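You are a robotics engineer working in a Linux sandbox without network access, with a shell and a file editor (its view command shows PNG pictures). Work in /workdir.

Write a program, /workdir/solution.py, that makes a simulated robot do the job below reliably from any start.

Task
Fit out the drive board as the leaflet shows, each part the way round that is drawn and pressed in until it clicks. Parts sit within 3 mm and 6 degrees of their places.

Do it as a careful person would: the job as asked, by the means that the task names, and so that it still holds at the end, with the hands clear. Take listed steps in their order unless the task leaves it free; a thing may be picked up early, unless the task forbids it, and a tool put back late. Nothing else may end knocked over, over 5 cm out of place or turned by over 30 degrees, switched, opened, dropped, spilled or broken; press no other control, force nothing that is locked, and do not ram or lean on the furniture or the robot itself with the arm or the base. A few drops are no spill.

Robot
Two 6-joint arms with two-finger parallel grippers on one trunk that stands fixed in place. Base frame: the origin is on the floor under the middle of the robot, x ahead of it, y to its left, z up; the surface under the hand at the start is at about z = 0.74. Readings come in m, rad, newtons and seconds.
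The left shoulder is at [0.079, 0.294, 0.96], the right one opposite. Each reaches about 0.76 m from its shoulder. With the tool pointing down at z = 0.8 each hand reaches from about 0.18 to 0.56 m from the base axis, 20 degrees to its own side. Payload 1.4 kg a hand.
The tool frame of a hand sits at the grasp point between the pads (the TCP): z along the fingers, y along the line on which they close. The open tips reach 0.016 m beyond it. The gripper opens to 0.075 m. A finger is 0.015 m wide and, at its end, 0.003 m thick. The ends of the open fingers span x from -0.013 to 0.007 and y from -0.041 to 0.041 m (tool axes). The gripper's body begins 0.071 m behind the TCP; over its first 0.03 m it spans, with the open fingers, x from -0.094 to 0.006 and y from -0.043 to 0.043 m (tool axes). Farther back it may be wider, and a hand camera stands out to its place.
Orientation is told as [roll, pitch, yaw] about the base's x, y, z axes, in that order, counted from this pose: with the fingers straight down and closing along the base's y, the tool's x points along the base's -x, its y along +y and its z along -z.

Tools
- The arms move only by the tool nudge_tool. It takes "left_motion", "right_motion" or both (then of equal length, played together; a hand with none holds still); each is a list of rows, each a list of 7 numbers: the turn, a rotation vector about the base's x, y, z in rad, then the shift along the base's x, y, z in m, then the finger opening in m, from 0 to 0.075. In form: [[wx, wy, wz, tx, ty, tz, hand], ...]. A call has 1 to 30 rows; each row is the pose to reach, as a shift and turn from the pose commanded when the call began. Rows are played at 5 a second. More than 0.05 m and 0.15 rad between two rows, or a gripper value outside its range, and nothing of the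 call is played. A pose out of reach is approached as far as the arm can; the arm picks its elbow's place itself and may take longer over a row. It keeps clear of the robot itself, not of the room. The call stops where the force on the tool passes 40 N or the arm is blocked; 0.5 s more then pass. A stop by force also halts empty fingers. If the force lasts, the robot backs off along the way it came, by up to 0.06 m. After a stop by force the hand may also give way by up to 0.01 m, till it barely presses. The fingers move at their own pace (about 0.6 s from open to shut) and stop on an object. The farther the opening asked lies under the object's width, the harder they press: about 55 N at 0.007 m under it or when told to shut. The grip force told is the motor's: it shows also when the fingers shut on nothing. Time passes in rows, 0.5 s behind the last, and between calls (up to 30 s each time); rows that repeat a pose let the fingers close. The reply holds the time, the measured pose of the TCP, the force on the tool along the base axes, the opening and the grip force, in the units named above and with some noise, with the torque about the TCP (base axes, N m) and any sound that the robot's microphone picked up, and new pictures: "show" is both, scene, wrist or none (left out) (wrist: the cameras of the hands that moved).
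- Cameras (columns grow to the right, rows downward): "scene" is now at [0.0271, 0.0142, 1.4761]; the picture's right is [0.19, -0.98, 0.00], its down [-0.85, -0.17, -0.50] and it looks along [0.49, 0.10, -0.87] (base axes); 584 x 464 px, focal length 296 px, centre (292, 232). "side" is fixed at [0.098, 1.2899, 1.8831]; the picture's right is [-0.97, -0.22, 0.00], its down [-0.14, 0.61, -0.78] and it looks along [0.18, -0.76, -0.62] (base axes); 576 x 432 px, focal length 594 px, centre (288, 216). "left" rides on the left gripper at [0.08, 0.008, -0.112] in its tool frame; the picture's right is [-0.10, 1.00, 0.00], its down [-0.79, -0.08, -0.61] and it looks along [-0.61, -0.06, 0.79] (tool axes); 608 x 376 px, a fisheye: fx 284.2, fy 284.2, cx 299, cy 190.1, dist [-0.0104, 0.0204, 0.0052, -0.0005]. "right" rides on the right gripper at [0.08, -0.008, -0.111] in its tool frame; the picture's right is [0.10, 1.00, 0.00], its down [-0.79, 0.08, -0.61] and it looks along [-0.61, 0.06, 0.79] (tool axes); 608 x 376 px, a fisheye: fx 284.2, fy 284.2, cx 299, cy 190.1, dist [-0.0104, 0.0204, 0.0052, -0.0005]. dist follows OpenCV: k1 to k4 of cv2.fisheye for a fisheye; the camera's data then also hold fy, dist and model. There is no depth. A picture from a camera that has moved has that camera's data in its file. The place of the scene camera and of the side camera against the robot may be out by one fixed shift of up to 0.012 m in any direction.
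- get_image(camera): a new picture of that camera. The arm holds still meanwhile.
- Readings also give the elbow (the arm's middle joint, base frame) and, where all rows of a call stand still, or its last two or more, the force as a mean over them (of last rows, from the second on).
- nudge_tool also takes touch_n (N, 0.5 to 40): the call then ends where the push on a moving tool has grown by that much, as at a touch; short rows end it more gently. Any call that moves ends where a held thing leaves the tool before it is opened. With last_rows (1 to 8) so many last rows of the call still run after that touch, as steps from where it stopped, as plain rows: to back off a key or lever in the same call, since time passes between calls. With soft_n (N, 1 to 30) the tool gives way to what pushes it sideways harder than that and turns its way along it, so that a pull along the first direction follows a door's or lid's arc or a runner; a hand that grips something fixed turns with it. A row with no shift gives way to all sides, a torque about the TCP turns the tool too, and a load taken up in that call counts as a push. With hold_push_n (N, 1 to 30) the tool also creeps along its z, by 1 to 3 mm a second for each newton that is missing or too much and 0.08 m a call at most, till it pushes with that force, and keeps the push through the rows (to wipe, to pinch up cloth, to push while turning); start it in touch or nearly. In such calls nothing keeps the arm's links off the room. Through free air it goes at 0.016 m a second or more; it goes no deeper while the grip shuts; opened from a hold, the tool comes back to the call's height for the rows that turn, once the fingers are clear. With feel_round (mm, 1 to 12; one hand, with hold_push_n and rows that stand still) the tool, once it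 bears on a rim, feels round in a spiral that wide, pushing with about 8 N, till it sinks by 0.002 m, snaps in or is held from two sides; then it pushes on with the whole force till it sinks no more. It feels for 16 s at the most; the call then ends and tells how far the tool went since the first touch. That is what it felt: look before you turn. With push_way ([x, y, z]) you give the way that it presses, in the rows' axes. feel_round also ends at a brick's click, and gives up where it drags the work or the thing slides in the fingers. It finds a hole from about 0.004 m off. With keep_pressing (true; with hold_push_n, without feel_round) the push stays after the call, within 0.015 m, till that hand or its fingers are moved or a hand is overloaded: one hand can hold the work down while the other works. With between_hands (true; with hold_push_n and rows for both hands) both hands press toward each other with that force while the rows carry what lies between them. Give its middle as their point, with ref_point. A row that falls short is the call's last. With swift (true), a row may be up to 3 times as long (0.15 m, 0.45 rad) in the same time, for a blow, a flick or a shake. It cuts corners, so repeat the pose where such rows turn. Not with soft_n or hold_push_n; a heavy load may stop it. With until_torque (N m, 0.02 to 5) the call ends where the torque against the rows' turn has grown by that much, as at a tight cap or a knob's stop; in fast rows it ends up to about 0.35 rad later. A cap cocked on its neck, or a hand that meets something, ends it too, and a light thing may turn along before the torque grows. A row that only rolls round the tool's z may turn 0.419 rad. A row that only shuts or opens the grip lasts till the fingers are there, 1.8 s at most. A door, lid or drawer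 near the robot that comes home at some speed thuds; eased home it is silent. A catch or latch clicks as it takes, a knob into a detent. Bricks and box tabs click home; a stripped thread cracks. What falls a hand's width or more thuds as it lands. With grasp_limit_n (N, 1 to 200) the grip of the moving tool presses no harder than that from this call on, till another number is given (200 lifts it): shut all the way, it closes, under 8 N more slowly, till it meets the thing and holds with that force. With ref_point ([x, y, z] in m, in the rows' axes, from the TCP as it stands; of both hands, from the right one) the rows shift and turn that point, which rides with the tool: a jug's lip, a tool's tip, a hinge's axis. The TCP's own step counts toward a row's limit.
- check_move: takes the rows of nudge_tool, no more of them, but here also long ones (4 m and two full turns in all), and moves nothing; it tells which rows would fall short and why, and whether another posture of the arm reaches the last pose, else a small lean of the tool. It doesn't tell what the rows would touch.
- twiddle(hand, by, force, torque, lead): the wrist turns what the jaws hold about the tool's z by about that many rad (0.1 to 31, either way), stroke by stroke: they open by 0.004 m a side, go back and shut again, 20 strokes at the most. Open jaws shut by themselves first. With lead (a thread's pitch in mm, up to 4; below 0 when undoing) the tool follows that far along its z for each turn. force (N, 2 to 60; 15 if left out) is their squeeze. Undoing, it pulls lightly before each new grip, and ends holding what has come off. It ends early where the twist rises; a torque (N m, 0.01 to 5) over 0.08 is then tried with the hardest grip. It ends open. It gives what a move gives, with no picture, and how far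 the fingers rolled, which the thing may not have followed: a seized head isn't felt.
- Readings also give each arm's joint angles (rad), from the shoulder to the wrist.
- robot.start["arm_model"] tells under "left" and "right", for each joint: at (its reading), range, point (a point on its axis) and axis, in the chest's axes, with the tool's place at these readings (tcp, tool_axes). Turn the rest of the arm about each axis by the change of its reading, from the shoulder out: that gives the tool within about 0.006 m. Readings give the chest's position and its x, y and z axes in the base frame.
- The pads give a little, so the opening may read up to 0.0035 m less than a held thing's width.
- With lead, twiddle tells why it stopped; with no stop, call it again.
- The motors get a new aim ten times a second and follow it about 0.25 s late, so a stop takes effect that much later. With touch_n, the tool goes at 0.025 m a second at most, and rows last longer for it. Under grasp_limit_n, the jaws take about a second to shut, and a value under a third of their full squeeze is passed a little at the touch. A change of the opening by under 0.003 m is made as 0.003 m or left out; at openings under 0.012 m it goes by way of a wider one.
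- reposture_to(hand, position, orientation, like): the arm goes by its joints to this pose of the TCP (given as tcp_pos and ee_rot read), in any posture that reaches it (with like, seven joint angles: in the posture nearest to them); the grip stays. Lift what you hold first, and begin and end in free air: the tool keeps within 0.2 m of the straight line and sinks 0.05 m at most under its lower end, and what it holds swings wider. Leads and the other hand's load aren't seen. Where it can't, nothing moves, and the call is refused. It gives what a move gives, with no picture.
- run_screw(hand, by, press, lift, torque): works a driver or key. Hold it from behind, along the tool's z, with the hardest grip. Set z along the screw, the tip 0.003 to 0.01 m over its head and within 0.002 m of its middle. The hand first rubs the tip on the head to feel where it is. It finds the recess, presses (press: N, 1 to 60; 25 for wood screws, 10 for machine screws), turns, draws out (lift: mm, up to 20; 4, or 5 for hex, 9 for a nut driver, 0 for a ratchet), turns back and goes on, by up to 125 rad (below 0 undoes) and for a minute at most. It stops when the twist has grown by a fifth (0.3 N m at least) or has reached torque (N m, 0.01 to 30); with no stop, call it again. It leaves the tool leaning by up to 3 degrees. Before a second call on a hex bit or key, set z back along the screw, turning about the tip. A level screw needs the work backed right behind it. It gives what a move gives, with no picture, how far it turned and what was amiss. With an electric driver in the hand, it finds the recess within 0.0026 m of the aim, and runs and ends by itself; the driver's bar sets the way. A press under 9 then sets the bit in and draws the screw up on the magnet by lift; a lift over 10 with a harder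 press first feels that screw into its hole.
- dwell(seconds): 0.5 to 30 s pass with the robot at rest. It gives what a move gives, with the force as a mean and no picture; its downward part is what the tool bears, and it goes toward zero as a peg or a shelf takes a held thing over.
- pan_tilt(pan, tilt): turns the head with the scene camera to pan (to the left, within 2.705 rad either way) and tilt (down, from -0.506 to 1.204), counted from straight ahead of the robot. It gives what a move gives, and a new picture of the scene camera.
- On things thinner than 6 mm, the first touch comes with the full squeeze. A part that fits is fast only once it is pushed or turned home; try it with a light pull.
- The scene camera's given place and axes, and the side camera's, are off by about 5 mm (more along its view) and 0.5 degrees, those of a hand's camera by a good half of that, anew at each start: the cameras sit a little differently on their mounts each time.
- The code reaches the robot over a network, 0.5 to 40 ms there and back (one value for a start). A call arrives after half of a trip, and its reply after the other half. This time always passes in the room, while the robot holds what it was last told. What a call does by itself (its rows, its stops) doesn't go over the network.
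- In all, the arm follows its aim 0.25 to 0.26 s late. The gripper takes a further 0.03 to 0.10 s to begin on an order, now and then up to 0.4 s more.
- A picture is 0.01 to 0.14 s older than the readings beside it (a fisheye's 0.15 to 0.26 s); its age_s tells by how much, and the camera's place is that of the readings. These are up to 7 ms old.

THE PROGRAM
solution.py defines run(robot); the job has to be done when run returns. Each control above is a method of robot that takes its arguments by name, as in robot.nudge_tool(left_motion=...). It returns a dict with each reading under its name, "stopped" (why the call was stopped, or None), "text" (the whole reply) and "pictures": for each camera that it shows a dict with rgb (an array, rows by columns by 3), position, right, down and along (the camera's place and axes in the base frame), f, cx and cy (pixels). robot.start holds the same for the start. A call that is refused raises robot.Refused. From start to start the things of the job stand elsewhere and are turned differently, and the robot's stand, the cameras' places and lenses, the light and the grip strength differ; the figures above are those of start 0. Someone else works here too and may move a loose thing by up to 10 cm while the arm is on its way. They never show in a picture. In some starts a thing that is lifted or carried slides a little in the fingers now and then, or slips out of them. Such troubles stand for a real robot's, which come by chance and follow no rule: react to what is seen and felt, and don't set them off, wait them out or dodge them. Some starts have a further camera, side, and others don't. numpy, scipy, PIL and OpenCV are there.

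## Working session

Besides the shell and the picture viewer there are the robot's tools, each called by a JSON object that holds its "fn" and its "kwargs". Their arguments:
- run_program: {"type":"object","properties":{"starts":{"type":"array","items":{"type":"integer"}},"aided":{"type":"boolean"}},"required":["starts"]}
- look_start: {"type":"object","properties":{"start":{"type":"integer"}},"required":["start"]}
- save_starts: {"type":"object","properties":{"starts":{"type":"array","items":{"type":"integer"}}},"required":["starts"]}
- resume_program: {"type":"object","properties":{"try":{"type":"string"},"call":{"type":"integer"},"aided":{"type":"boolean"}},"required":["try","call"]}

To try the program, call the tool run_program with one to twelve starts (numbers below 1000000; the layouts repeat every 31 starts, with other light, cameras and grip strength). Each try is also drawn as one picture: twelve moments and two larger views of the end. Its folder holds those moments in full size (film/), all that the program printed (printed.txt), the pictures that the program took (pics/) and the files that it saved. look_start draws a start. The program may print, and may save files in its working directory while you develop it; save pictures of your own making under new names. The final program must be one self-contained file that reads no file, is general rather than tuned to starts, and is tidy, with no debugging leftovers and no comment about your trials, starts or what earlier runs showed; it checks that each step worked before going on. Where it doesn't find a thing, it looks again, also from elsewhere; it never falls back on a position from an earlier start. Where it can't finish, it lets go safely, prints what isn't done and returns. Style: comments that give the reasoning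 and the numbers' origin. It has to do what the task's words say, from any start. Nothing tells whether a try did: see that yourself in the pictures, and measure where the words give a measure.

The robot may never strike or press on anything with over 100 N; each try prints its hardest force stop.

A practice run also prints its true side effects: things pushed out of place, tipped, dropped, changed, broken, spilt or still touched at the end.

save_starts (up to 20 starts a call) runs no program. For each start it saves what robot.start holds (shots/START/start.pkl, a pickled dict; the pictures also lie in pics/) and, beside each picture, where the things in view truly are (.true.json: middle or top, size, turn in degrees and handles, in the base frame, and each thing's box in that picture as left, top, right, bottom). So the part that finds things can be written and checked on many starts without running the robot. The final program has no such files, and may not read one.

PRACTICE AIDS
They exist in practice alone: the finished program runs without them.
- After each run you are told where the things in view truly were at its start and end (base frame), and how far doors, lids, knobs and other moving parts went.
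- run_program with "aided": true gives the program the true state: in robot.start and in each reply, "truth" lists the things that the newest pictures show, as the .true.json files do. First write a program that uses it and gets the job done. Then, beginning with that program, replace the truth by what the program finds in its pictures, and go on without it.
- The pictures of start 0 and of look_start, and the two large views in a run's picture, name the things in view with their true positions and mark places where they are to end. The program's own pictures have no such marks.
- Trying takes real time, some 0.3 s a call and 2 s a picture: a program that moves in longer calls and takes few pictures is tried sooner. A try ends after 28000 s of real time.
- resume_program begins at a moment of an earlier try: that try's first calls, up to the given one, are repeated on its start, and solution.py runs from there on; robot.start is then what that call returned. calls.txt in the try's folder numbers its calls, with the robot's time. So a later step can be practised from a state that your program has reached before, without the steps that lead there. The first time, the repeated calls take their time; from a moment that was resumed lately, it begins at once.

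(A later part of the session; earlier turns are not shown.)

```bash
cd /workdir && sed -n 1,250p src/f_plan.py
```

```text
# ---------------------------------------------------------------- room for the hand


def surface_points(solids, spacing):
    """Points about that far apart (mm) on the edges and faces of convex solids."""
    points = []
    for s in solids:
        for a, b, c in s.points[ConvexHull(s.points).simplices]:
            n = int(max(np.linalg.norm(b - a), np.linalg.norm(c - a)) / (0.3 * spacing * MM)) + 1
            u, v = np.array([(i, j) for i in range(n + 1) for j in range(n + 1 - i)]).T[..., None] / n
            points.append(a + u * (b - a) + v * (c - a))
    points = np.vstack([s.points for s in solids] + points)
    corners = sum(len(s.points) for s in solids)
    spread = np.unique(np.round(points / (spacing * MM)), axis=0, return_index=True)[1]
    return points[np.union1d(np.arange(corners), spread)]


# The hand's outline as the other hand's camera shows it from the side, and as the robot's description gives it.
TIP_RINGS = [(16, 3, 7, -7), (4.5, 5, 7, -13), (-14, 8.5, 7, -33.5)]
ROOT_RINGS = [(-14, 8.5, 7, -33.5), (-32.5, 16, 7, -53.5), (-39.5, 19, 7, -63.5)], [(-40, 19, 7, -64), (-46, 23, 7, -94), (-62, 24, 7, -94)]
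FINGERS = {side: Shape([s for rings in (TIP_RINGS, *ROOT_RINGS) for s in finger_solids(side, rings)], 100) for side in (1, -1)}
PALM = Shape([box((-94, 7), 86, (-101, -62), "finger"), box((-72, -16), 56, (-190, -101), "finger"),
              box((-16, 70), 10, (-130, -118), "finger"), box((67, 95), 40, (-126, -98), "finger")], 100)
TIP, ROOT = surface_points(FINGERS[1].solids[:2], 6), surface_points(FINGERS[1].solids[2:], 16)
BODY = surface_points(PALM.solids, 18)


def whole_hand(T, opening):
    return [(FINGERS[side], T @ pose(p=EY * side * opening / 2)) for side in (1, -1)] + [(PALM, T)]


@functools.lru_cache(64)
def hand_points(opening):
    """Points on the finger tips, and on the rest of the hand, in the tool's frame."""
    def pair(points):
        points = points + EY * opening / 2
        return np.vstack([points, points * [1, -1, 1]])
    return pair(TIP), np.vstack([pair(ROOT), BODY])


class Relief:
    """The height of everything on the bench, on a 1 mm grid. What is above it can be reached from straight above."""

    CORNER, SIZE = np.array([-0.1, -0.9]), (1200, 1800)

    def __init__(self, scene, ground=BENCH):
        self.heights, self.grown = np.full(self.SIZE, BENCH, np.float32), {}
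        solids = [carry(T, s.points) for shape, T in scene for s in shape.solids]
        for points in sorted(solids, key=lambda p: p[:, 2].max()):
            outline = cv2.convexHull(np.int32(np.round((points[:, 1::-1] - self.CORNER[::-1]) / MM)))
            cv2.fillConvexPoly(self.heights, outline, float(points[:, 2].max()))
        np.maximum(self.heights, ground, out=self.heights)

    def room(self, points, margin, bench=True):
        """How high the lowest of the points (last but one axis) is over anything within the margin (mm) beside it."""
        cell = max(margin // 6, 1)
        if margin not in self.grown:
            coarse = cv2.dilate(self.heights, np.ones((cell, cell)), anchor=(0, 0))[::cell, ::cell]
            disc = cv2.getStructuringElement(cv2.MORPH_ELLIPSE, (2 * (margin // cell) + 1,) * 2)
            self.grown[margin] = cv2.dilate(coarse, disc)
        i, j = (np.clip(((points[..., k] - self.CORNER[k]) / MM + 0.5).astype(int), 0, self.SIZE[k] - 1) for k in (0, 1))
        below = self.grown[margin][i // cell, j // cell]
        return (points[..., 2] - (below if bench else below * (below > BENCH + MM))).min(-1, initial=1)

    def free_spots(self, region, count):
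        """Places on the bare bench within a region (rows of its corners) that are farthest from anything else."""
        inside = np.zeros(self.SIZE, np.uint8)
        cv2.fillConvexPoly(inside, np.int32((region[:, 1::-1] - self.CORNER[::-1]) / MM), 1)
        room = cv2.distanceTransform(np.uint8(self.heights < BENCH + MM), cv2.DIST_L2, 5) * inside
        spots = []
        while len(spots) < count and room.max() > 30:
            i, j = np.unravel_index(room.argmax(), room.shape)
            spots.append(np.r_[self.CORNER + np.array([i, j]) * MM, BENCH])
            cv2.circle(room, (int(j), int(i)), 70, 0, -1)
        return spots


def arm_points(side, q):
    """Middles of balls, 50 mm in radius, that cover the arm from its upper half to the wrist's motors."""
    frames = link_frames(side, q)
    return np.vstack([carry(frames[1], np.outer((0.5, 0.75, 1), LINKS[2])), carry(frames[2], (0.05, 0, 0.05)),
                      carry(frames[2], np.outer((0.4, 0.6, 0.8, 1), LINKS[3])), carry(frames[4], [(0, 0, 0), (0.04, 0, 0)])])


# ---------------------------------------------------------------- ways to hold a part


def box_clearance(solid, places, points):
    """For each place, how far some points about it stay from a box."""
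    low, high = solid.points.min(0), solid.points.max(0)
    apart = np.abs(np.float32(places - (low + high) / 2).T[..., None] + np.float32(points).T[:, None])
    return (apart - np.float32(high - low)[:, None, None] / 2).max(0).min(1)


def finger_section(z):
    """A finger's thickness and the x of its back (mm) at a height z (mm) of the tool's frame."""
    rings = np.array(TIP_RINGS + ROOT_RINGS[0][1:] + ROOT_RINGS[1])[::-1]
    return np.interp(z, rings[:, 0], rings[:, 1]), np.interp(z, rings[:, 0], rings[:, 3])


def hand_clearance(points, opening):
    """Roughly how far (m) the nearest of some points (last but one axis, in the tool's frame) is from the hand."""
    x, y, z = np.moveaxis(points / MM, -1, 0)
    thick, back = finger_section(z)
    out = np.abs(y) - opening / 2 / MM
    finger = np.maximum.reduce([x - 7, 0.75 * (back - x), -out, out - thick, z - 16])
    body = np.maximum.reduce([x - 7, -94 - x, np.abs(y) - 43, z + 62])
    camera = np.maximum.reduce([x - 95, -x, np.abs(y) - 25, z + 98])
    return np.minimum.reduce([finger, body, camera]).min(-1) * MM


class Holds:
    """The ways to hold one kind of part: tool poses in the part's frame, with the width and a cost for each.

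    The jaws close on two faces of a block, and the tool may lean any way about that axis. For each lean the pads are
    laid as far over the faces as the bench, in each resting pose, the socket, or room for a second hand allow.
    """

    def __init__(self, kind):
        depth = max(seat.depth for seat in SEATS if seat.kind is kind)
        floors = np.array([T[2] for T, _ in kind.rests])
        # The card's slot may be at the very edge of the reach, where each degree of lean counts.
        found, leans = [], np.arange(-180, 180, 3 if kind is CARD else 6) * DEG
        for (block, axis, plugging), sign, lean in itertools.product(kind.grips, (1, -1), leans):
            low, high = block.points.min(0), block.points.max(0)
            closing, face = np.eye(3)[axis], np.delete(np.eye(3), axis, 0)
            way = np.array([np.sin(lean), -np.cos(lean)]) @ face
            R = np.c_[np.cross(sign * closing, way), sign * closing, way]
            middle, width, size = (low + high) / 2, (high - low)[axis], face @ (high - low)

            def grid(reach, step):
                spans = [np.arange(-(r // step), r // step + 0.5) * step for r in reach]
                return middle + np.stack(np.meshgrid(*spans), -1).reshape(-1, 2) @ face

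            places, samples = grid(size / 2 + 8 * MM, 1.5 * MM) - 9 * MM * way, grid(size / 2 - 0.3 * MM, 2.3 * MM)
            x, _, z = np.moveaxis(np.float32(samples @ R / MM) - np.float32(places @ R / MM)[:, None], -1, 0)
            covered = (z < 16) & (z > -6) & (x < 7) & (x > np.minimum(-7 - 0.52 * (16 - z), 1.1 * z - 18))
            area = covered.sum(1) * 2.3 ** 2
            places, covered, area = places[area > 30], covered[area > 30], area[area > 30]
            pads = covered @ samples / covered.sum(1)[:, None]
            # A push goes straight through pads that lie over the block's middle; beside it, it would turn the part.
            cost = 60 / np.minimum(area, 200) + 0.04 * np.abs((pads - middle) @ face[0]) / MM + (plugging is None)
            tips, rest = (points @ R.T for points in hand_points(width + 2 * MM))
            for solid in kind.shape.solids:
                if np.abs(solid.points[:, axis] - middle[axis]).max() > width / 2 + 0.1 * MM:
                    cost += np.array([np.inf, 0.5, 0])[np.digitize(box_clearance(solid, places, tips), (1.5 * MM, 4 * MM))]
            room = np.minimum((tips @ floors[:, :3].T).min(0), (rest @ floors[:, :3].T).min(0) - 3 * MM)
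            room = places @ floors[:, :3].T + floors[:, 3] + room
            lowest = places[:, 2] + tips[:, 2].min()
            wishes = [[column] for column in room.T]
            if plugging is not None:
                wishes += [[column, lowest - depth - MM] for column in room.T] + [[lowest - depth - MM]]
                wishes += [[column, low[2] + 9 * MM - pads[:, 2]] for column in room.T] + [[lowest - high[2] + 15 * MM]]
            chosen = set()
            for wish, need in itertools.product(wishes, (1.5 * MM, 4.5 * MM)):
                fitting = np.where(np.min(wish, 0) > need, cost, np.inf)
                if len(fitting) and fitting.min() < np.inf:
                    chosen.add(fitting.argmin())
            # A leaning hand bends under the push and sees the socket at a flat angle.
            seating = np.inf if plugging is None or way[2] > -0.57 else plugging + 8 * (1 + way[2])
            found += [(pose(R, places[k]), width, cost[k], seating, room[k] > MM) for k in chosen]
        self.T, self.width, self.cost, self.seating, self.clears_bench = (np.array(column) for column in zip(*found))
        self.takers = np.flatnonzero((self.seating < 1.7) & (self.cost < 0.8))

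    def passing_costs(self, giver, width, need=2 * MM):
        """The cost of taking the part with each of the takers' holds, while another hand holds it like this.

        The robot doesn't let its hands come together if they point much the same way.
        """
        relative = inverse(giver) @ self.T[self.takers]
        clearance = np.where(relative[:, 2, 2] < np.cos(75 * DEG), np.inf, -1)
        for taken in np.unique(self.width[self.takers]):
            which = np.flatnonzero(self.width[self.takers] == taken)
            for own, other in ((width, taken + PASSING_PLAY), (width, taken), (width + PASSING_PLAY, taken)):
                for points in hand_points(other)[:1 + (other > taken)]:
                    which = which[clearance[which] > need]
                    clearance[which] = np.minimum(clearance[which], hand_clearance(carry_all(relative[which], points), own))
        return np.where(clearance > need, PASSING + 2 * np.exp(-np.abs(clearance) / (2.5 * MM)), np.inf)

    def passing(self):
        costs = np.full((len(self.T), len(self.takers)), np.inf)
        for k in np.flatnonzero(self.clears_bench.any(1) & (self.seating > 1.7) & (self.cost < 1)):
            costs[k] = self.passing_costs(self.T[k], self.width[k])
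        return costs


@functools.cache
def holds_of(kind):
    """All fuses have one shape."""
    return holds_of(BLUE) if kind in (GREEN, YELLOW) else Holds(kind)


# ---------------------------------------------------------------- choosing arm, hold and regrasps

HOVER = 0.04  # the hand comes straight down, and goes straight up, over this height
STANDOFF = pose(p=-0.07 * EZ)  # from here a hand comes up to the other one, and to here it draws back
PASSING_PLAY = 0.011  # by this much the jaws stand open while a part goes from hand to hand
# The cost of setting a part down once, and of passing it to the other hand, against 1 for a tight or stretched grasp.
REGRASP, PASSING = 2.5, 1.8


def pose_costs(arm, relief, tools, widths):
    """The cost of each tool pose: 0 at ease, more near a joint's stop or other things, infinite where it can't be."""
    ease = np.minimum(arm.ease(tools), arm.ease(pose(p=0.6 * HOVER * EZ) @ tools))
    cost = np.where(ease > 0.02, 1.5 * np.exp(-np.maximum(ease, 0) / 0.1), np.inf)
    widths = np.broadcast_to(widths, len(tools))
    for width in np.unique(widths):
        for play, tip_margin, margin, height, price in ((7, 2, 6, 3.5 * MM, np.inf), (14, 4, 14, 8 * MM, 0.7)):
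            which = np.flatnonzero((widths == width) & (cost < np.inf))
            tips, rest = (carry_all(tools[which], points) for points in hand_points(width + play * MM))
            cost[which[(relief.room(tips, tip_margin) < MM) | (relief.room(rest, margin) < height)]] += price
    return cost


class Pick:
    """A way to take a part: the hold's number, the tool's pose in the part's frame and the width that the jaws span."""

    def __init__(self, cost, arm, number, hold, span):
        self.cost, self.arm, self.number, self.hold, self.span = cost, arm, number, hold, span


class Plan:
    """The cheapest ways to bring a part to its seat: straight, through the other hand, or by way of the bench.

    A part that lies on its side is taken from above and passed to the other hand, which takes it by its head.
    Costs are tables by arm and hold.
    """

    def __init__(self, arms, seat, board, relief, spots, dislike):
        self.arms, self.seat, self.kind, self.relief, self.holds = arms, seat, seat.kind, relief, holds_of(seat.kind)
        self.goals = [board @ seat.T, board @ seat.T @ HALF_TURN][:1 + seat.kind.either_way]
        self.spots, self.dislike, self.cost = spots, dislike, self.holds.cost + dislike
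        seating = [self.seat_costs(arm, self.holds.T, self.holds.width).min(0) for arm in arms]
        self.seated = np.array(seating) + self.holds.seating + self.cost

    def seat_costs(self, arm, holds, widths):
        """The cost of each hold (columns) at each goal (rows).

        The finger tips have to stay above the socket's rim, and the arm needs reach to spare in case the part slips.
        """
        on_rim = carry_all(holds, TIP * [1, 0, 1])[..., 2].min(1) < self.seat.depth + MM
        costs = [pose_costs(arm, self.relief, goal @ holds, widths) + np.maximum(-4 * arm.ease(goal @ holds, 0.6), 0) for goal in self.goals]
        return np.where(on_rim, np.inf, costs)

    def passed(self):
        return (self.holds.passing + self.seated[::-1, None, self.holds.takers]).min(2, initial=np.inf) + self.cost
```

```bash
cd /workdir && sed -n 251,500p src/f_plan.py
```

```text
    def staging(self):
        """Resting poses on free spots, the cost of going on from each, and that of going there with each hold."""
        stages, costs = [np.zeros((0, 4, 4))], [np.zeros((0, *self.cost.shape))]
        for number, (rest, tip) in enumerate(self.kind.rests):
            usable = np.flatnonzero(self.holds.clears_bench[:, number])
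            if tip < 20 * DEG or not len(usable) or not self.spots:
                continue
            rest = shifted(rest, -carry(rest, self.kind.middle) * [1, 1, 0])
            lying = np.array([pose(turn(EZ * a), spot) @ rest for spot in self.spots for a in np.arange(0, 360, 30) * DEG])
            tools, widths = (lying[:, None] @ self.holds.T[usable]).reshape(-1, 4, 4), np.tile(self.holds.width[usable], len(lying))
            cost = np.full((len(lying), *self.cost.shape), np.inf)
            for k, arm in enumerate(self.arms):
                cost[:, k, usable] = pose_costs(arm, self.relief, tools, widths).reshape(len(lying), -1) + 0.1 / tip
            stages.append(lying)
            costs.append(cost)
        costs, staged = np.concatenate(costs), np.inf
        for _ in range(3):
            onward = (costs + np.minimum(np.minimum(self.seated, self.passed), staged)).min((1, 2), initial=30) + REGRASP
            staged = (costs + onward[:, None, None]).min(0, initial=np.inf) + self.cost
        return np.concatenate(stages), onward, staged

    def pick(self, T, aside):
        """The best way to take the part at pose T; with aside, only to put it down again."""
        holds = self.holds
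        here = np.array([pose_costs(arm, self.relief, T @ holds.T, holds.width) for arm in self.arms])
        total = here + (np.inf if aside else self.seated)
        if here.min() < np.inf and not aside and total.min() > PASSING + 1:
            total = np.minimum(total, here + self.passed)
        if here.min() < np.inf and total.min() > REGRASP + self.seated.min() + 1.5:
            total = np.minimum(total, here + self.staging[2])
        k, number = np.unravel_index(total.argmin(), total.shape)
        best = Pick(total.min(), self.arms[k], number, holds.T[number], holds.width[number])
        if best.cost > REGRASP + self.seated.min() + 5 and self.kind is not CARD:
            return min([best] + [self.askew(T, a * DEG) for a in (12, -12, 24, -24, 36, -36)], key=lambda pick: pick.cost)
        return best

    def askew(self, T, angle):
        """Where the hand can't get square to a part, it takes it askew, which is good enough to move it on the bench."""
        tools = turned(T, EZ * angle, carry(T, self.kind.middle)) @ self.holds.T
        points = carry(T, surface_points(self.kind.shape.solids, 5))
        lowest = carry_all(tools, TIP * [1, 0, 1])[..., 2].min(1)
        across = np.abs(np.einsum("hpa,ha->hp", points - tools[:, None, :3, 3], tools[:, :3, 1]))
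        spans = np.ceil(np.where(points[:, 2] > lowest[:, None] - MM, across, 0).max(1) / (1.5 * MM)) * 3 * MM
        total = np.array([pose_costs(arm, self.relief, tools, spans) for arm in self.arms]) + self.staging[2]
        total[:, (spans > WIDEST - 0.01) | (np.abs(tools[:, 2, 1]) > 0.2)] = np.inf
        k, number = np.unravel_index(total.argmin(), total.shape)
        return Pick(total.min() + 1.5 + 4 * abs(angle), self.arms[k], number, inverse(T) @ tools[number], spans[number])

    def seat_pose(self, arm):
        """The cost of plugging in the part as the arm truly holds it, and the part's pose when it is home."""
        costs = self.seat_costs(arm, arm.hold[None], arm.width)[:, 0] + self.holds.seating[arm.meant]
        return costs.min() + self.dislike[self.arms.index(arm), arm.meant], self.goals[costs.argmin()]

    def takers(self, arm):
        """Holds with which the other hand could take the part and plug it in, each with its cost, the best first."""
        costs = self.holds.passing_costs(arm.hold, arm.width) + self.seated[self.arms.index(arm.other), self.holds.takers]
        return [(costs[k], self.holds.takers[k]) for k in np.argsort(costs)[:8] if costs[k] < np.inf]

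    def stage_pose(self, arm):
        """The cost of going on by way of the bench, and where to set the part down."""
        stages, onward, _ = self.staging
        # If the part sits so that the fingers would touch down first, it is let go from a little higher.
        for drop in (0, 0.003, 0.007):
            costs = pose_costs(arm, self.relief, pose(p=EZ * (drop + MM)) @ stages @ arm.hold, arm.width) + onward
            if costs.min(initial=np.inf) < 30:
                return costs.min() + drop / 0.005, shifted(stages[costs.argmin()], EZ * drop)
        # With no resting pose for this hold, it is let go just over the bench from an upright hand and topples.
        points = np.vstack([carry(inverse(arm.hold), self.kind.shape.corners), *hand_points(arm.width)])
        axes = attitudes(range(-90, 91, 30), (0,))
        tools = poses(axes[:, None], np.reshape(self.spots, (-1, 3)) + EZ * (points[:, 2].max() + 2.5 * MM))
        costs = pose_costs(arm, self.relief, tools, arm.width) + 3 * REGRASP
        return (costs.min(), tools[costs.argmin()] @ inverse(arm.hold)) if len(costs) else (np.inf, None)


def meeting_pose(giver, hold, relief):
    """Where to hold a part so that the other hand can take it with that hold: low, at ease, the arms well apart."""
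    turns = Rotation.random(4000, random_state=0).as_matrix()
    turns = turns[((turns @ giver.hold[:3, 2])[:, 2] < 0) & ((turns @ hold[:3, 2])[:, 2] < 0)]
    places = np.array(list(itertools.product((0.3, 0.36, 0.42), (-0.07, 0, 0.07), BENCH + np.array([0.11, 0.15, 0.2]))))
    meetings = poses(turns[:, None], places - (turns @ giver.load.kind.middle)[:, None])
    hands = [(giver, giver.hold), (giver.other, hold)]
    cost = 6 * meetings[:, 2, 3] + 3 * meetings[:, 0, 3]
    for arm, H in hands:
        ease = np.minimum(arm.ease(meetings @ H), arm.ease(meetings @ H @ STANDOFF))
        cost += np.where(ease > 0.1, 3 * np.exp(-np.maximum(ease, 0) / 0.25), np.inf) + arm.side * (meetings @ H)[:, 1, 2]
    hand = np.vstack(hand_points(0.045))
    for k in np.argsort(cost)[:300]:
        T = meetings[k]
        if cost[k] < np.inf and all(is_free(relief, arm, T @ H @ back, hand) for arm, H in hands for back in (np.eye(4), STANDOFF)):
            if cdist(*(arm_points(arm.side, joints_for(arm.side, T @ H)) for arm, H in hands)).min() > 0.195:
                return T
    return None


# ---------------------------------------------------------------- sliding a part that no grasp can reach

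# Shut fingers reach 0.06 m farther than a grasp, since they may lean far over with the camera rolled to the side.
STROKING = attitudes(range(-50, 51, 10), (20, 30, 38, 44, 48, 50, 52, 54, 57, 60, 64), (0, 45, -45, 60, -60, 75, -75, 90, -90, 105, -105))
GRASPING = attitudes((-20, 0, 20), range(0, 46, 9))
STROKE_CELL, RUN_UP = 0.008, 6  # the step of a stroke (m), and how many steps before a part a push may begin
# The force (N) with which the tips bear down: on the top of a part that they draw along, and beside one that they push,
# where it only keeps them as low as they can get.
DRAWING, PUSHING = 5, 1
# Only the rubber pads grip a top. Where the fingers lean far over, they touch with their smooth backs or edges.
ON_PADS = -STROKING[:, 2, 2] - np.abs(STROKING[:, 2, 0]) - 0.25 * np.abs(STROKING[:, 2, 1]) > 0.12
SHUT_TIPS = np.vstack([surface_points(FINGERS[side].solids[:2], 5) for side in (1, -1)])
SHUT_REST = np.vstack([surface_points(FINGERS[side].solids[2:], 9) for side in (1, -1)] + [BODY])


def lowest_tips(axes):
    """For each attitude, the point of the shut finger tips (in the tool's frame) that touches down first."""
    corners = np.array([(x, y, 16) for x in (7, -7) for y in (3, -3)]) * MM
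    weight = np.exp(-(corners @ axes[:, 2].T).T / (0.3 * MM))
    return weight @ corners / weight.sum(1, keepdims=True)


def tips_at(axes, points):
    """Tool poses that put the shut tips on each of the points, in each attitude."""
    return poses(axes[:, None], points - np.einsum("nab,nb->na", axes, lowest_tips(axes))[:, None])


def stroke_costs(arm, relief, axes, points):
    """The cost of having the tips on each point (columns) in each attitude (rows).

    At a price the elbow may be nearly straight, and the fingers may graze an edge.
    """
    tools = tips_at(axes, points)
    ease = arm.ease(tools, 1.3 * LEAST_BEND)
    cost, which = np.full(len(tools), np.inf), np.flatnonzero(ease > 0)
    tips, rest = (carry_all(tools[which], points) for points in (SHUT_TIPS, SHUT_REST))
    bare, ample = (np.minimum(relief.room(tips, m, bench=False), relief.room(rest, 2 * m) - m * MM) for m in (0, 3))
    tightness = np.exp(-np.clip(bare, -2 * MM, 1) / (3 * MM)) + 2 * np.exp(-np.maximum(ample, 0) / (4 * MM))
    cost[which] = np.where(bare > -1.5 * MM, 2 * np.exp(-ease[which] / 0.15) + tightness, np.inf)
    return cost.reshape(len(axes), -1)


def ways_out(arms, thing, relief, earlier):
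    """On a grid about a part: the cost of sliding it from each cell to where it can be grasped, and each cell's toll."""
    centre, top = carry(thing.T, thing.kind.weight_centre), carry(thing.T, thing.kind.shape.corners)[:, 2].max()
    steps = np.arange(-30, 31) * STROKE_CELL
    cells = np.stack(np.broadcast_arrays(centre[0] + steps[:, None], centre[1] + steps[None], BENCH + MM), -1)
    # The part may rub along the board where it has to, but the way leads through the open where there is room.
    rubbing, narrow = (relief.room(cells[..., None, :], margin) < 0 for margin in (16, 26))
    rubbing[29:32, 29:32] = False
    open_cells = np.nonzero(~rubbing & (cells[..., 0] > 0.25))
    distance, toll = np.full((2, *rubbing.shape), np.inf)
    for arm in arms:
        axes, at = outward(arm.side, centre) @ GRASPING, cells[open_cells] + EZ * max(1.5 * MM, top - BENCH - 0.019)
        tools = tips_at(axes, at)
        tools[:, :2, 3] += 3 * MM * tools[:, :2, 2]
        # The part turns as it slides, so a place is the better the more ways a hand can get at it there.
        ways = (pose_costs(arm, relief, tools, round(2 * thing.kind.radius, 3)).reshape(len(axes), -1) < 1.4).sum(0)
        distance[open_cells] = np.minimum(distance[open_cells], np.where(ways, 4 * np.exp(-ways / 3), np.inf))
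        toll[open_cells] = np.where(np.linalg.norm((at - shoulder(arm.side))[:, :2], axis=1) < 0.745, 1 + narrow[open_cells], toll[open_cells])
    # Where it lies, and where the earlier strokes began, no grasp was found, whatever this rough test says.
    for place in [centre] + [stroke.origin for stroke in earlier]:
        distance[np.linalg.norm((cells - place)[..., :2], axis=-1) < 0.025] = np.inf
    for _ in range(90):
        distance = np.minimum(distance, toll + minimum_filter(distance, footprint=[[0, 1, 0], [1, 1, 1], [0, 1, 0]]))
        distance = np.minimum(distance, 1.41 * toll + minimum_filter(distance, 3))
    return distance, toll


class Stroke:
    """A straight way of the shut tips in one attitude, the force (N) they bear down with, and the part's place and shift."""

    def __init__(self, cost, arm=None, axes=None, way=None, force=0, origin=None, shift=None):
        self.cost, self.arm, self.axes, self.way, self.force = cost, arm, axes, way, force
        self.origin, self.shift = origin, shift


def contacts(arm, thing, relief, own, failed):
    """Where the tips could move a part, the best first: the point, the force, some attitudes and a price for each.

    They push it from the side, as low as can be and just past its middle, or draw it along by its top.
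    """
    centre, top = carry(thing.T, thing.kind.weight_centre), own.heights.max()
    level, towards = thing.T[:3, np.argsort(np.abs(thing.T[2, :3]))[:2]], outward(arm.side, centre)
    found = [(2 * z / (top - BENCH), np.r_[centre[:2], BENCH + z] + 3 * MM * towards[:, 0], PUSHING)
             for z in (0.001, 0.005, 0.011, 0.017) if BENCH + z < top - 0.004]
    for offset in np.array(list(itertools.product((0, -7, 7, -10.5, 10.5), repeat=2))) * MM:
        point = np.r_[(centre + level @ offset)[:2], top]
        if all(own.room(point[None] + level @ step, 0) < 2 * MM for step in 2.5 * MM * np.vstack([np.eye(2), -np.eye(2)])):
            # The leaning tips give way by about 2 mm toward the shoulder.
            found.append((3 + np.linalg.norm(offset) / 0.005 + (top - BENCH) / 0.005, point + 2 * MM * towards[:, 0], DRAWING))
    rated, axes = [], towards @ STROKING
    for price, point, force in found:
        prices = price + np.where(ON_PADS | (force == PUSHING), 0, np.inf)
        for stroke in failed:
            if stroke.force == force:
                prices += 1 + 3 * (stroke.arm is arm) * are_alike(axes, stroke.axes, 25)
        costs = prices + 2 * stroke_costs(arm, relief, axes, point[None])[:, 0]
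        order = np.argsort(costs)[:min(40, np.isfinite(costs).sum())]
        rated.append((costs.min(), point, force, axes[order], prices[order]))
    return [contact for cost, *contact in sorted(rated, key=lambda contact: contact[0]) if cost < np.inf]


def plan_stroke(arms, thing, relief, earlier):
    """The best stroke for bringing a part toward a place where a hand can grasp it."""
    corners, own = carry(thing.T, thing.kind.shape.corners), Relief([(thing.kind.shape, thing.T)])
    height = corners[:, 2].max() - BENCH
    distance, toll = ways_out(arms, thing, relief, earlier)
    best, failed = Stroke(np.inf), [stroke for stroke in earlier if np.linalg.norm(stroke.origin - thing.middle) < 0.012]
    for arm in arms:
        options = contacts(arm, thing, relief, own, failed)
        for heading in [turn(EZ * angle * DEG)[:, 0] for angle in range(0, 360, 15)]:
            index = tuple(np.round(30 + np.arange(18)[:, None] * heading[:2]).astype(int).T)
            left = distance[index] + 0.4 * np.cumsum(toll[index])
            # Drawn by its top, a part tips over unless its leading edge is about as far ahead as it is tall.
            draws = [option for option in options if option[1] == DRAWING and ((corners - option[0]) @ heading).max() > 0.8 * height]
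            for point, force, axes, prices in [option for option in options if option[1] == PUSHING] + draws[:3]:
                # A pushed part turns off the tips after some 60 mm. A drawn one stays behind every other time.
                pushes = force == PUSHING
                most, likely = (8, left) if pushes else (5 if height > 0.017 else 17, (left + left[0]) / 2)
                ends = [end for end in range(3, most + 1) if likely[end] < min(left[0], best.cost - prices.min())]
                if not ends:
                    continue
                way = point + STROKE_CELL * np.arange(-RUN_UP * pushes, ends[-1] + 1)[:, None] * heading
                costs, firsts = stroke_costs(arm, relief, axes, way), np.zeros(len(axes), int)
                if pushes:
                    # The tips come down at the last place before the part that is clear of it.
                    tips = carry_all(tips_at(axes, way[:RUN_UP]), SHUT_TIPS)
                    clear = own.room(tips, 4, bench=False).reshape(len(axes), -1) > 2 * MM
                    firsts = np.where(clear, np.arange(RUN_UP), 0).max(1)
                    costs[~clear.any(1)] = np.inf
                for k, end in itertools.product(range(len(axes)), ends):
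                    span = slice(firsts[k], firsts[k] + end + 1 + pushes)
                    cost = costs[k, span].max() + costs[k, span].mean() + likely[end] + prices[k]
                    if cost < best.cost:
                        best = Stroke(cost, arm, axes[k], way[span], force, thing.middle, end * STROKE_CELL * heading)
    return best
```

```bash
cd /workdir && cat src/g_bench.py
```

```text
# ---------------------------------------------------------------- what is where

# The robot's own mounting slab and the feet of its arms, in the base frame.
ROBOT = Shape([box((-70, 175), 930, (740, 880), "grey", edges=False)]
              + [box((0, 125), about(y, 120), (880, 1050), "grey", edges=False) for y in (-300, 300)])
# The work area about the board, in its frame. Beside it stand the tools of other jobs, up to 0.1 m tall.
AREA = np.array([(-0.26, -0.44), (0.25, 0.4)])
NEIGHBOURS = Shape([box((-140, 400), ys, (-28, 72), "grey", edges=False) for ys in ((-800, -455), (425, 800))])
MAT = Shape([box((-240, 150), (-440, 280), (-29, -28), "mat", edges=False)])
NEXT_TABLE = Shape([box((-255, 400), (303, 800), (-29, -28), "white", edges=False)])
LEAFLET_SLOPE = np.tan(60 * DEG)
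# What there is to find, the big things first, since they explain much of the pictures.
WANTED = {TRAY: 1, HOLDER: 1, STAND: 1, CARD: 1, RED: 3, PURPLE: 3, BLUE: 1, GREEN: 1, YELLOW: 1, JUMPER: 1, RELAY: 2}
# Agreement with the pictures from which a thing is still there, is believed when new, and is sought no further.
PRESENT, CONVINCING, CERTAIN = 0.13, 0.3, 0.62
# Turns that leave a part's outline nearly as it is. Only a driver's stripe and a relay's label and blades tell them apart.
LOOKALIKES = {RED: HALF_TURN, PURPLE: HALF_TURN, RELAY: QUARTER_TURN}
ANY_WAY = Rotation.random(700, random_state=1).as_matrix()  # no way of lying is much over 20 degrees from one of these


class Thing:
    def __init__(self, kind, T):
        self.kind, self.T, self.seat = kind, T, None
        self.sure = True  # False once a picture has shown that it isn't here any more
        self.facing = 0  # the evidence so far that it is this way round

    @property
    def middle(self):
        return carry(self.T, self.kind.middle)

    def check_way_round(self, views, others):
        """Weigh the colours for this pose against those for its lookalike. Tells if that has turned it round."""
        if self.kind not in LOOKALIKES:
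            return False
        shape, other = self.kind.shape, self.T @ LOOKALIKES[self.kind]
        for view in views:
            patch = Patch(view, self.middle, self.kind.radius, MM, others, size=40)
            self.facing += patch.preference(shape, self.T, other)
            self.facing += 0.25 * (patch.best(shape, self.T)[1] - patch.best(shape, other)[1])
        if self.facing >= 0:
            return False
        self.T, self.facing = other, -self.facing
        return True


def settled(kind, T):
    """The nearest pose in which a part lies still on the bench."""
    rest = max(kind.rests, key=lambda pair: pair[0][2, :3] @ T[2, :3])[0]
    R = Rotation.align_vectors([EZ], [T[:3, :3] @ rest[2, :3]])[0].as_matrix() @ T[:3, :3]
    return pose(R, np.r_[(carry(T, kind.middle) - R @ kind.middle)[:2], BENCH + rest[2, 3]])


def bench_grid(xs, ys):
    return np.stack(np.broadcast_arrays(xs[:, None], ys[None], BENCH), -1)


class Bench:
    """The robot's knowledge of the work place. All poses are in one frame, which is tied to the board once found."""

    def __init__(self):
        self.board, self.things, self.ground = None, [], Relief([(ROBOT, np.eye(4))])
        self.views = []  # the pictures that were taken since a thing was last moved

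    def loose(self):
        return [t for t in self.things if t.kind.grips and not t.seat]

    def lacks(self, kind):
        return WANTED[kind] - sum(t.kind is kind for t in self.things)

    def is_filled(self, seat):
        return any(t.seat is seat for t in self.things)

    def take(self, thing):
        self.things.remove(thing)
        self.views = []

    def unseat(self, point):
        """The seated part nearest to a point has come out, and has to be found again."""
        for thing in sorted((t for t in self.things if t.seat), key=lambda t: np.linalg.norm(t.middle - point))[:1]:
            thing.seat, thing.sure, self.views = None, False, []

    def scene(self, *without):
        return [(BOARD, self.board), (NEXT_TABLE, self.board)] + [(t.kind.shape, t.T) for t in self.things if t not in without]

    def relief(self, *without, seated=()):
        if self.board is None:
            return self.ground
        return Relief(self.scene(*without) + [(seat.kind.shape, self.board @ seat.T) for seat in seated], self.ground.heights)

    def find_board(self, view):
        """The board's place to about 0.02 m, from the head's camera. Most of the bench ahead is mat."""
        ahead = bench_grid(np.arange(0.3, 0.65, 0.01), np.arange(-0.4, 0.3, 0.01)).reshape(-1, 3)
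        view.rgb = view.raw * np.float32(PALETTE[MAT_FACE] / usual_colour(view.sample(view.project(ahead), view.raw)))
        T = pose(p=(0.5, 0, BENCH + BOARD_HEIGHT))
        for reach, turns in ((0.25, [0]), (0.04, range(-9, 10, 3))):
            patch = Patch(view, T[:3, 3], 0.17, reach, size=45)
            mean, _, T = max((patch.slide(BOARD, twisted(T, np.r_[EZ * a * DEG, 0, 0, 0])) for a in turns),
                             key=lambda match: match[1])
        self.board = T
        return mean

    def find_leaflets(self, view):
        """The leaflets are big white sheets on ramps behind the board. The head's camera shows where their feet are."""
        step = 4 * MM
        xs, ys = self.board[0, 3] + np.arange(0.13, 0.45, step), self.board[1, 3] + np.arange(-0.6, 0.268, step)
        lightness, redness, _ = np.moveaxis(tone(view.sample(view.project(bench_grid(xs, ys)))) - LOOK_TONES[MAT_FACE, 0], -1, 0)
        _, labels, stats, _ = cv2.connectedComponentsWithStats(np.uint8((redness > 0.08) & (lightness > -0.1)))
        sheets = (labels > 0) & (stats[labels, cv2.CC_STAT_AREA] * step ** 2 > 0.008)
        feet = median_filter(np.where(sheets.any(0), xs[sheets.argmax(0)], xs[-1]), 23, mode="nearest") - 6 * MM
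        x, y = (corner + np.arange(size) * MM for corner, size in zip(Relief.CORNER, Relief.SIZE))
        ramps = np.clip((x[:, None] - np.interp(y, ys, feet, right=xs[-1])) * LEAFLET_SLOPE, 0, 0.3)
        self.ground = Relief([(ROBOT, np.eye(4)), (NEIGHBOURS, self.board)], np.float32(BENCH + ramps))

    def balance(self, view):
        """Scale the picture's colours so that the mat, and the board where it fills the view, look as usual."""
        height, width = view.raw.shape[:2]
        uv = np.stack(np.meshgrid(np.arange(5, width, 9), np.arange(5, height, 9)), -1).reshape(-1, 2)
        uv = uv[view.shows(uv, 25)]
        faces = faces_of(cast(view.with_hand(self.scene() + [(MAT, self.board)]), view.T[:3, 3], view.rays(uv)))
        colours = view.raw[uv[:, 1], uv[:, 0]]
        on_mat, on_board = faces == MAT_FACE, faces == PCB_FACE
        if on_mat.sum() > 40:
            gain = PALETTE[MAT_FACE] / usual_colour(colours[on_mat])
        elif on_board.sum() > 40:
            gain = view.gain * PALETTE[PCB_FACE, 1] / np.median(colours[on_board, 1] * view.gain[1])
        else:
            gain = view.gain
        if view.reliable_gain:
            # From picture to picture only the exposure changes, and by less than a third.
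            gain = view.gain * np.clip(np.mean(gain / view.gain), 0.75, 1.33)
        view.rgb = view.raw * np.float32(gain)
        return gain

    def aim_at_board(self, view):
        """Turn a camera whose direction is some degrees off till the board is where the picture shows it."""
        for reach in (0.07, 0.015):
            patch = Patch(view, self.board[:3, 3], 0.17, reach, size=50)
            sight = unit(self.board[:3, 3] - view.T[:3, 3])
            rolls = [turn(sight * a * reach / 0.07 * DEG) for a in range(-8, 9, 2)]
            found = [(patch.best(BOARD, pose(R @ self.board[:3, :3], self.board[:3, 3])), R) for R in rolls]
            (_, _, pixel), roll = max(found, key=lambda pair: pair[0][1])
            view.T = pose(roll.T @ turn(np.cross(view.rays(pixel)[0], sight)) @ view.T[:3, :3], view.T[:3, 3])

    def locate_camera(self, arm, view, reaches):
        """Fit the board in a hand's picture. That gives the camera's true pose, which the arm learns from. Tells if it did."""
        tool = view.T @ inverse(arm.mount)
        lever = np.eye(6)
        lever[3:, :3] = np.cross(self.board[:3, 3] - tool[:3, 3], np.eye(3))
        doubt, things = 4 * arm.errors.doubt(view.reading), self.scene()[2:]
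        fit = fit_edges([view], BOARD, self.board, np.linalg.inv(lever @ doubt @ lever.T), things, reaches)
        if fit.share < 0.3 and fit.count > 100:
            # Now and then the hand is a centimetre off, and the fit has caught on the wrong edges.
            doubt += np.linalg.inv(stiffness(1, 4))
            wide = fit_edges([view], BOARD, self.board, np.linalg.inv(lever @ doubt @ lever.T), things, (20, 10, 5, 2))
            fit = wide if wide.share > fit.share + 0.08 else fit
        if fit.share > 0.2 and fit.share * fit.count > 40:
            view.T = self.board @ inverse(fit.T) @ view.T
            covariance = np.linalg.inv(lever.T @ fit.information @ lever + stiffness(30, 100))
            arm.errors.learn(view.reading, view.T @ inverse(arm.mount), covariance)
            arm.local = twist_between(arm.errors.true(view.reading), view.T @ inverse(arm.mount))
            return True
        return False

    def spots(self, view, kind):
        """Points on the bench or the board where a picture shows a kind's colour unexplained, with their strength."""
        height, width = view.raw.shape[:2]
        uv = np.stack(np.meshgrid(np.arange(0, width, 2), np.arange(0, height, 2)), -1)
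        rays, tones = view.rays(uv), tone(view.rgb[::2, ::2])
        hits = cast(view.with_hand(self.scene()), view.T[:3, 3], rays)
        depth = np.minimum(hits[0], (BENCH - view.T[2, 3]) / np.minimum(rays[:, 2], -1e-3))
        points = view.T[:3, 3] + rays * (depth + 0.008 / np.minimum(rays[:, 2], -0.3))[:, None]
        on_board = carry(inverse(self.board), points)[:, :2]
        usable = ((on_board > AREA[0]) & (on_board < AREA[1])).all(1) & (hits[1] < len(self.scene()))
        usable = view.shows(uv) & (usable & (self.ground.room(points[:, None], 1) > 0)).reshape(uv.shape[:2])
        face = 2 * MATERIALS.index(kind.colour)
        own = np.maximum(likeness(tones, face), likeness(tones, face + 1))
        other = ordinariness(tones, faces_of(hits).reshape(uv.shape[:2]))
        blur = 0.007 * view.f[0] / 2 / max(1.2 * (view.T[2, 3] - BENCH), 0.15)
        strength = cv2.GaussianBlur(np.float32(usable * own / (own + 3 * other + 0.2)), (0, 0), blur)
        peaks = (strength == cv2.dilate(strength, np.ones((7, 7)))) & (strength > 0.08) & usable
        return [(strength.flat[k], points[k]) for k in np.flatnonzero(peaks)]

    def best_views(self, kind, point):
        """Up to three near pictures in which little hides a point."""
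        radius, worth = 0.6 * min(kind.radius, 0.04), []
        ring = point + radius * np.array([(0, 0, 0.3), (1, 0, 0), (-1, 0, 0), (0, 1, 0), (0, -1, 0)])
        for view in self.views:
            to = ring - view.T[:3, 3]
            depth = cast(view.with_hand(self.scene()), view.T[:3, 3], unit(to))[0]
            seen = view.shows(view.project(ring), 5) & (depth > np.linalg.norm(to, axis=1) - radius)
            worth.append(seen.mean() ** 3 / np.linalg.norm(to[0]))
        return [self.views[k] for k in np.argsort(worth)[::-1][:3] if worth[k] > 0.3 * max(worth)]

    def slots(self, kind):
        """Poses in which a part may stand upright in something."""
        if kind is CARD:
            in_stand = [t.T @ way @ IN_STAND for t in self.things if t.kind is STAND for way in (np.eye(4), HALF_TURN)]
            return in_stand + [self.board @ SEATS[0].T]
        return [self.board @ seat.T for seat in SEATS if seat.kind is kind]

    def is_slotted(self, kind, T):
        return T[2, 2] > 0.97 and any(gap(T, slot)[0] < 0.014 for slot in self.slots(kind))

    def best_fit(self, kind, views, guesses, prior):
        """Fit each guess and choose the best. Outside a slot, a pose that cuts into something counts less."""
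        others, relief, found = self.scene(), self.relief(), []
        core = kind.middle + 0.88 * (outline_of(kind) - kind.middle)
        for T in guesses:
            T = fit_part(views, kind, T, prior, others, (6, 3)).T
            sunk = 0 if self.is_slotted(kind, T) else max(-relief.room(carry(T, core), 0) - MM, 0)
            found.append((agreement(views, kind, T, others) - min(sunk / 0.015, 0.4), T))
        return max(found, key=lambda pair: pair[0])

    def examine(self, kind, point, views):
        """How well the pictures agree with a thing lying near a point, or standing in a slot there, and its pose."""
        guesses = [T for T in self.slots(kind) if np.linalg.norm((T[:3, 3] - point)[:2]) < kind.radius]
        for view in views[:2]:
            found = []
            for rest, _ in kind.distinct_rests:
                middle = carry(rest, kind.middle)
                patch = Patch(view, np.r_[point[:2], BENCH + middle[2]], kind.radius, max(0.02, 0.9 * kind.radius), self.scene())
                # Steps of heading that move the thing's ends by about 6 mm.
                for heading in np.linspace(0, 2 * np.pi, 4 * int(kind.radius / 0.004), endpoint=False):
                    T = pose(turn(EZ * heading), np.r_[point[:2], BENCH]) @ shifted(rest, -middle * [1, 1, 0])
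                    found.append(patch.slide(kind.shape, T)[1:])
            guesses += [T for _, T in sorted(found, key=lambda guess: -guess[0])[:4]]
        return self.best_fit(kind, views, guesses, stiffness((0.5, 0.5, 8), (4, 4, 0.7)))

    def examine_freely(self, kind, point, views, lying):
        """The same for a part that leans on something or has fallen on the board. Two pictures give its height."""
        patches = [Patch(view, point, kind.radius, 0.02, self.scene(), size=14) for view in views[:2]]
        guesses = []
        for R in ANY_WAY:
            T = pose(R, point - R @ kind.middle)
            normal, pull, total = 0.02 * np.eye(3), 0.02 * point, 0
            for patch in patches:
                _, score, pixel = patch.best(kind.shape, T)
                ray = patch.view.rays(pixel)[0]
                across = np.eye(3) - np.outer(ray, ray)
                normal, pull, total = normal + across, pull + across @ patch.view.T[:3, 3], total + score
            T = shifted(T, np.linalg.solve(normal, pull) - point)
            guesses.append((total, shifted(T, EZ * max(BENCH - carry(T, kind.shape.corners)[:, 2].min(), 0))))
        guesses = [T for _, T in sorted(guesses, key=lambda guess: -guess[0])[:10]] + [lying, shifted(lying, 3 * MM * EZ)]
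        prior = stiffness(8, 3)
        return self.best_fit(kind, views, [fit_part(views, kind, T, prior, self.scene(), (6,)).T for T in guesses], prior)

    def search(self, kind, hints):
        """The poses at which the pictures show things of a kind that are not known yet, the clearest first."""
        count, found, tried = self.lacks(kind), [], []
        known = [t.middle for t in self.things if t.kind.colour == kind.colour]
        spots = sorted(((*spot, view) for view in self.views for spot in self.spots(view, kind)), key=lambda spot: -spot[0])

        def is_new(point, others, apart=0.8 * kind.radius):
            return all(np.linalg.norm((point - other)[:2]) > apart for other in others)

        def distinct():
            found.sort(key=lambda match: -match[0])
            middles = [carry(match[1], kind.middle) for match in found]
            return [match for k, match in enumerate(found) if is_new(middles[k], known + middles[:k])]

        for strength, point, source in [(0, hint, None) for hint in hints] + spots:
            certain = [carry(T, kind.middle) for score, T, *_ in distinct() if score > CERTAIN]
            if len(tried) < count + 4 and is_new(point, known + certain) and is_new(point, tried, 0.018):
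                tried.append(point)
                if views := self.best_views(kind, point + 0.005 * EZ):
                    found.append((*self.examine(kind, point, views), point, views))
                    # If it was moved between the pictures, they disagree. One of them will do if it is very clear.
                    if strength > 0.3 and found[-1][0] < CONVINCING and views != [source] and source is self.views[-1]:
                        score, T = self.examine(kind, point, [source])
                        found += [(score, T, point, [source])] * int(score > CERTAIN)
        relief = self.relief()
        for score, T, point, views in sorted(found, key=lambda match: -match[0])[:count + 2] if kind.grips else ():
            settling = [match for match in distinct() if match[0] > (CONVINCING if self.is_slotted(kind, match[1]) else CERTAIN)]
            wanted = sum(match[0] > score or self.is_slotted(kind, match[1]) for match in settling) < count
            if wanted and relief.room(carry(T, outline_of(kind)) * [1, 1, 0] + EZ * (BENCH + MM), 3) < 0:
                # More freedom lets a wrong pose fit better too, so a part is only taken to lean if that is clearly better.
                score, T = self.examine_freely(kind, carry(T, kind.middle) if score > CONVINCING else point, views, T)
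                found.append((score - 0.06, T, point, views))
        return [(score, T, views) for score, T, _, views in distinct()]

    def review(self):
        """Find again what has moved, and find what is lacking."""
        doubted = [t for t in self.things if not t.sure]
        if any(t.kind is CARD and not t.seat and t.T[2, 2] > 0.95 for t in doubted):
            doubted += [t for t in self.things if t.kind is STAND]
        self.things = [t for t in self.things if t not in doubted]
        for kind in filter(self.lacks, WANTED):
            before = [t for t in doubted if t.kind is kind]
            hints = [t.middle for t in before] + [t.middle for t in self.things if (kind, t.kind) == (CARD, STAND)]
            for score, T, views in self.search(kind, hints)[:self.lacks(kind)]:
                if score > CONVINCING:
                    thing = Thing(kind, T)
                    thing.seat = next((t.seat for t in before if np.linalg.norm(t.middle - thing.middle) < 3 * MM), None)
                    thing.check_way_round(views, self.scene())
                    self.things.append(thing)


@functools.cache
def outline_of(kind):
    return surface_points(kind.shape.solids, 5)


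def fit_part(views, kind, T, prior, others, reaches):
    """fit_edges with the prior taken about the part's middle and not about its origin."""
    lever = np.eye(6)
    lever[3:, :3] = np.cross(T[:3, :3] @ kind.middle, np.eye(3))
    return fit_edges(views, kind.shape, T, lever.T @ prior @ lever, others, reaches)


def agreement(views, kind, T, others):
    """How well a pose explains the pictures, by its colours and by its edges."""
    colours, edges = [], []
    for view in views:
        colours.append(Patch(view, carry(T, kind.middle), kind.radius, MM, others).best(kind.shape, T)[0])
        found = Edges(view, kind.shape, T, others, 2)
        edges.append(found.match(T, 1.0)[1][found.sharp])
    return 0.2 * np.mean(colours) + np.hstack(edges).sum() / max(len(np.hstack(edges)), 20)


# Slips of a part in the jaws, in the tool's frame: turns about the pads' middle, and shifts, mostly out of the jaws.
SLIPS = np.array([shifted(turned(np.eye(4), EY * a * DEG, 8 * MM * EZ), np.array([x, 0, z]) * MM)
                  for a in range(-30, 31, 10) for x in (-5, 0, 5) for z in (-4, 0, 4, 8)])
```

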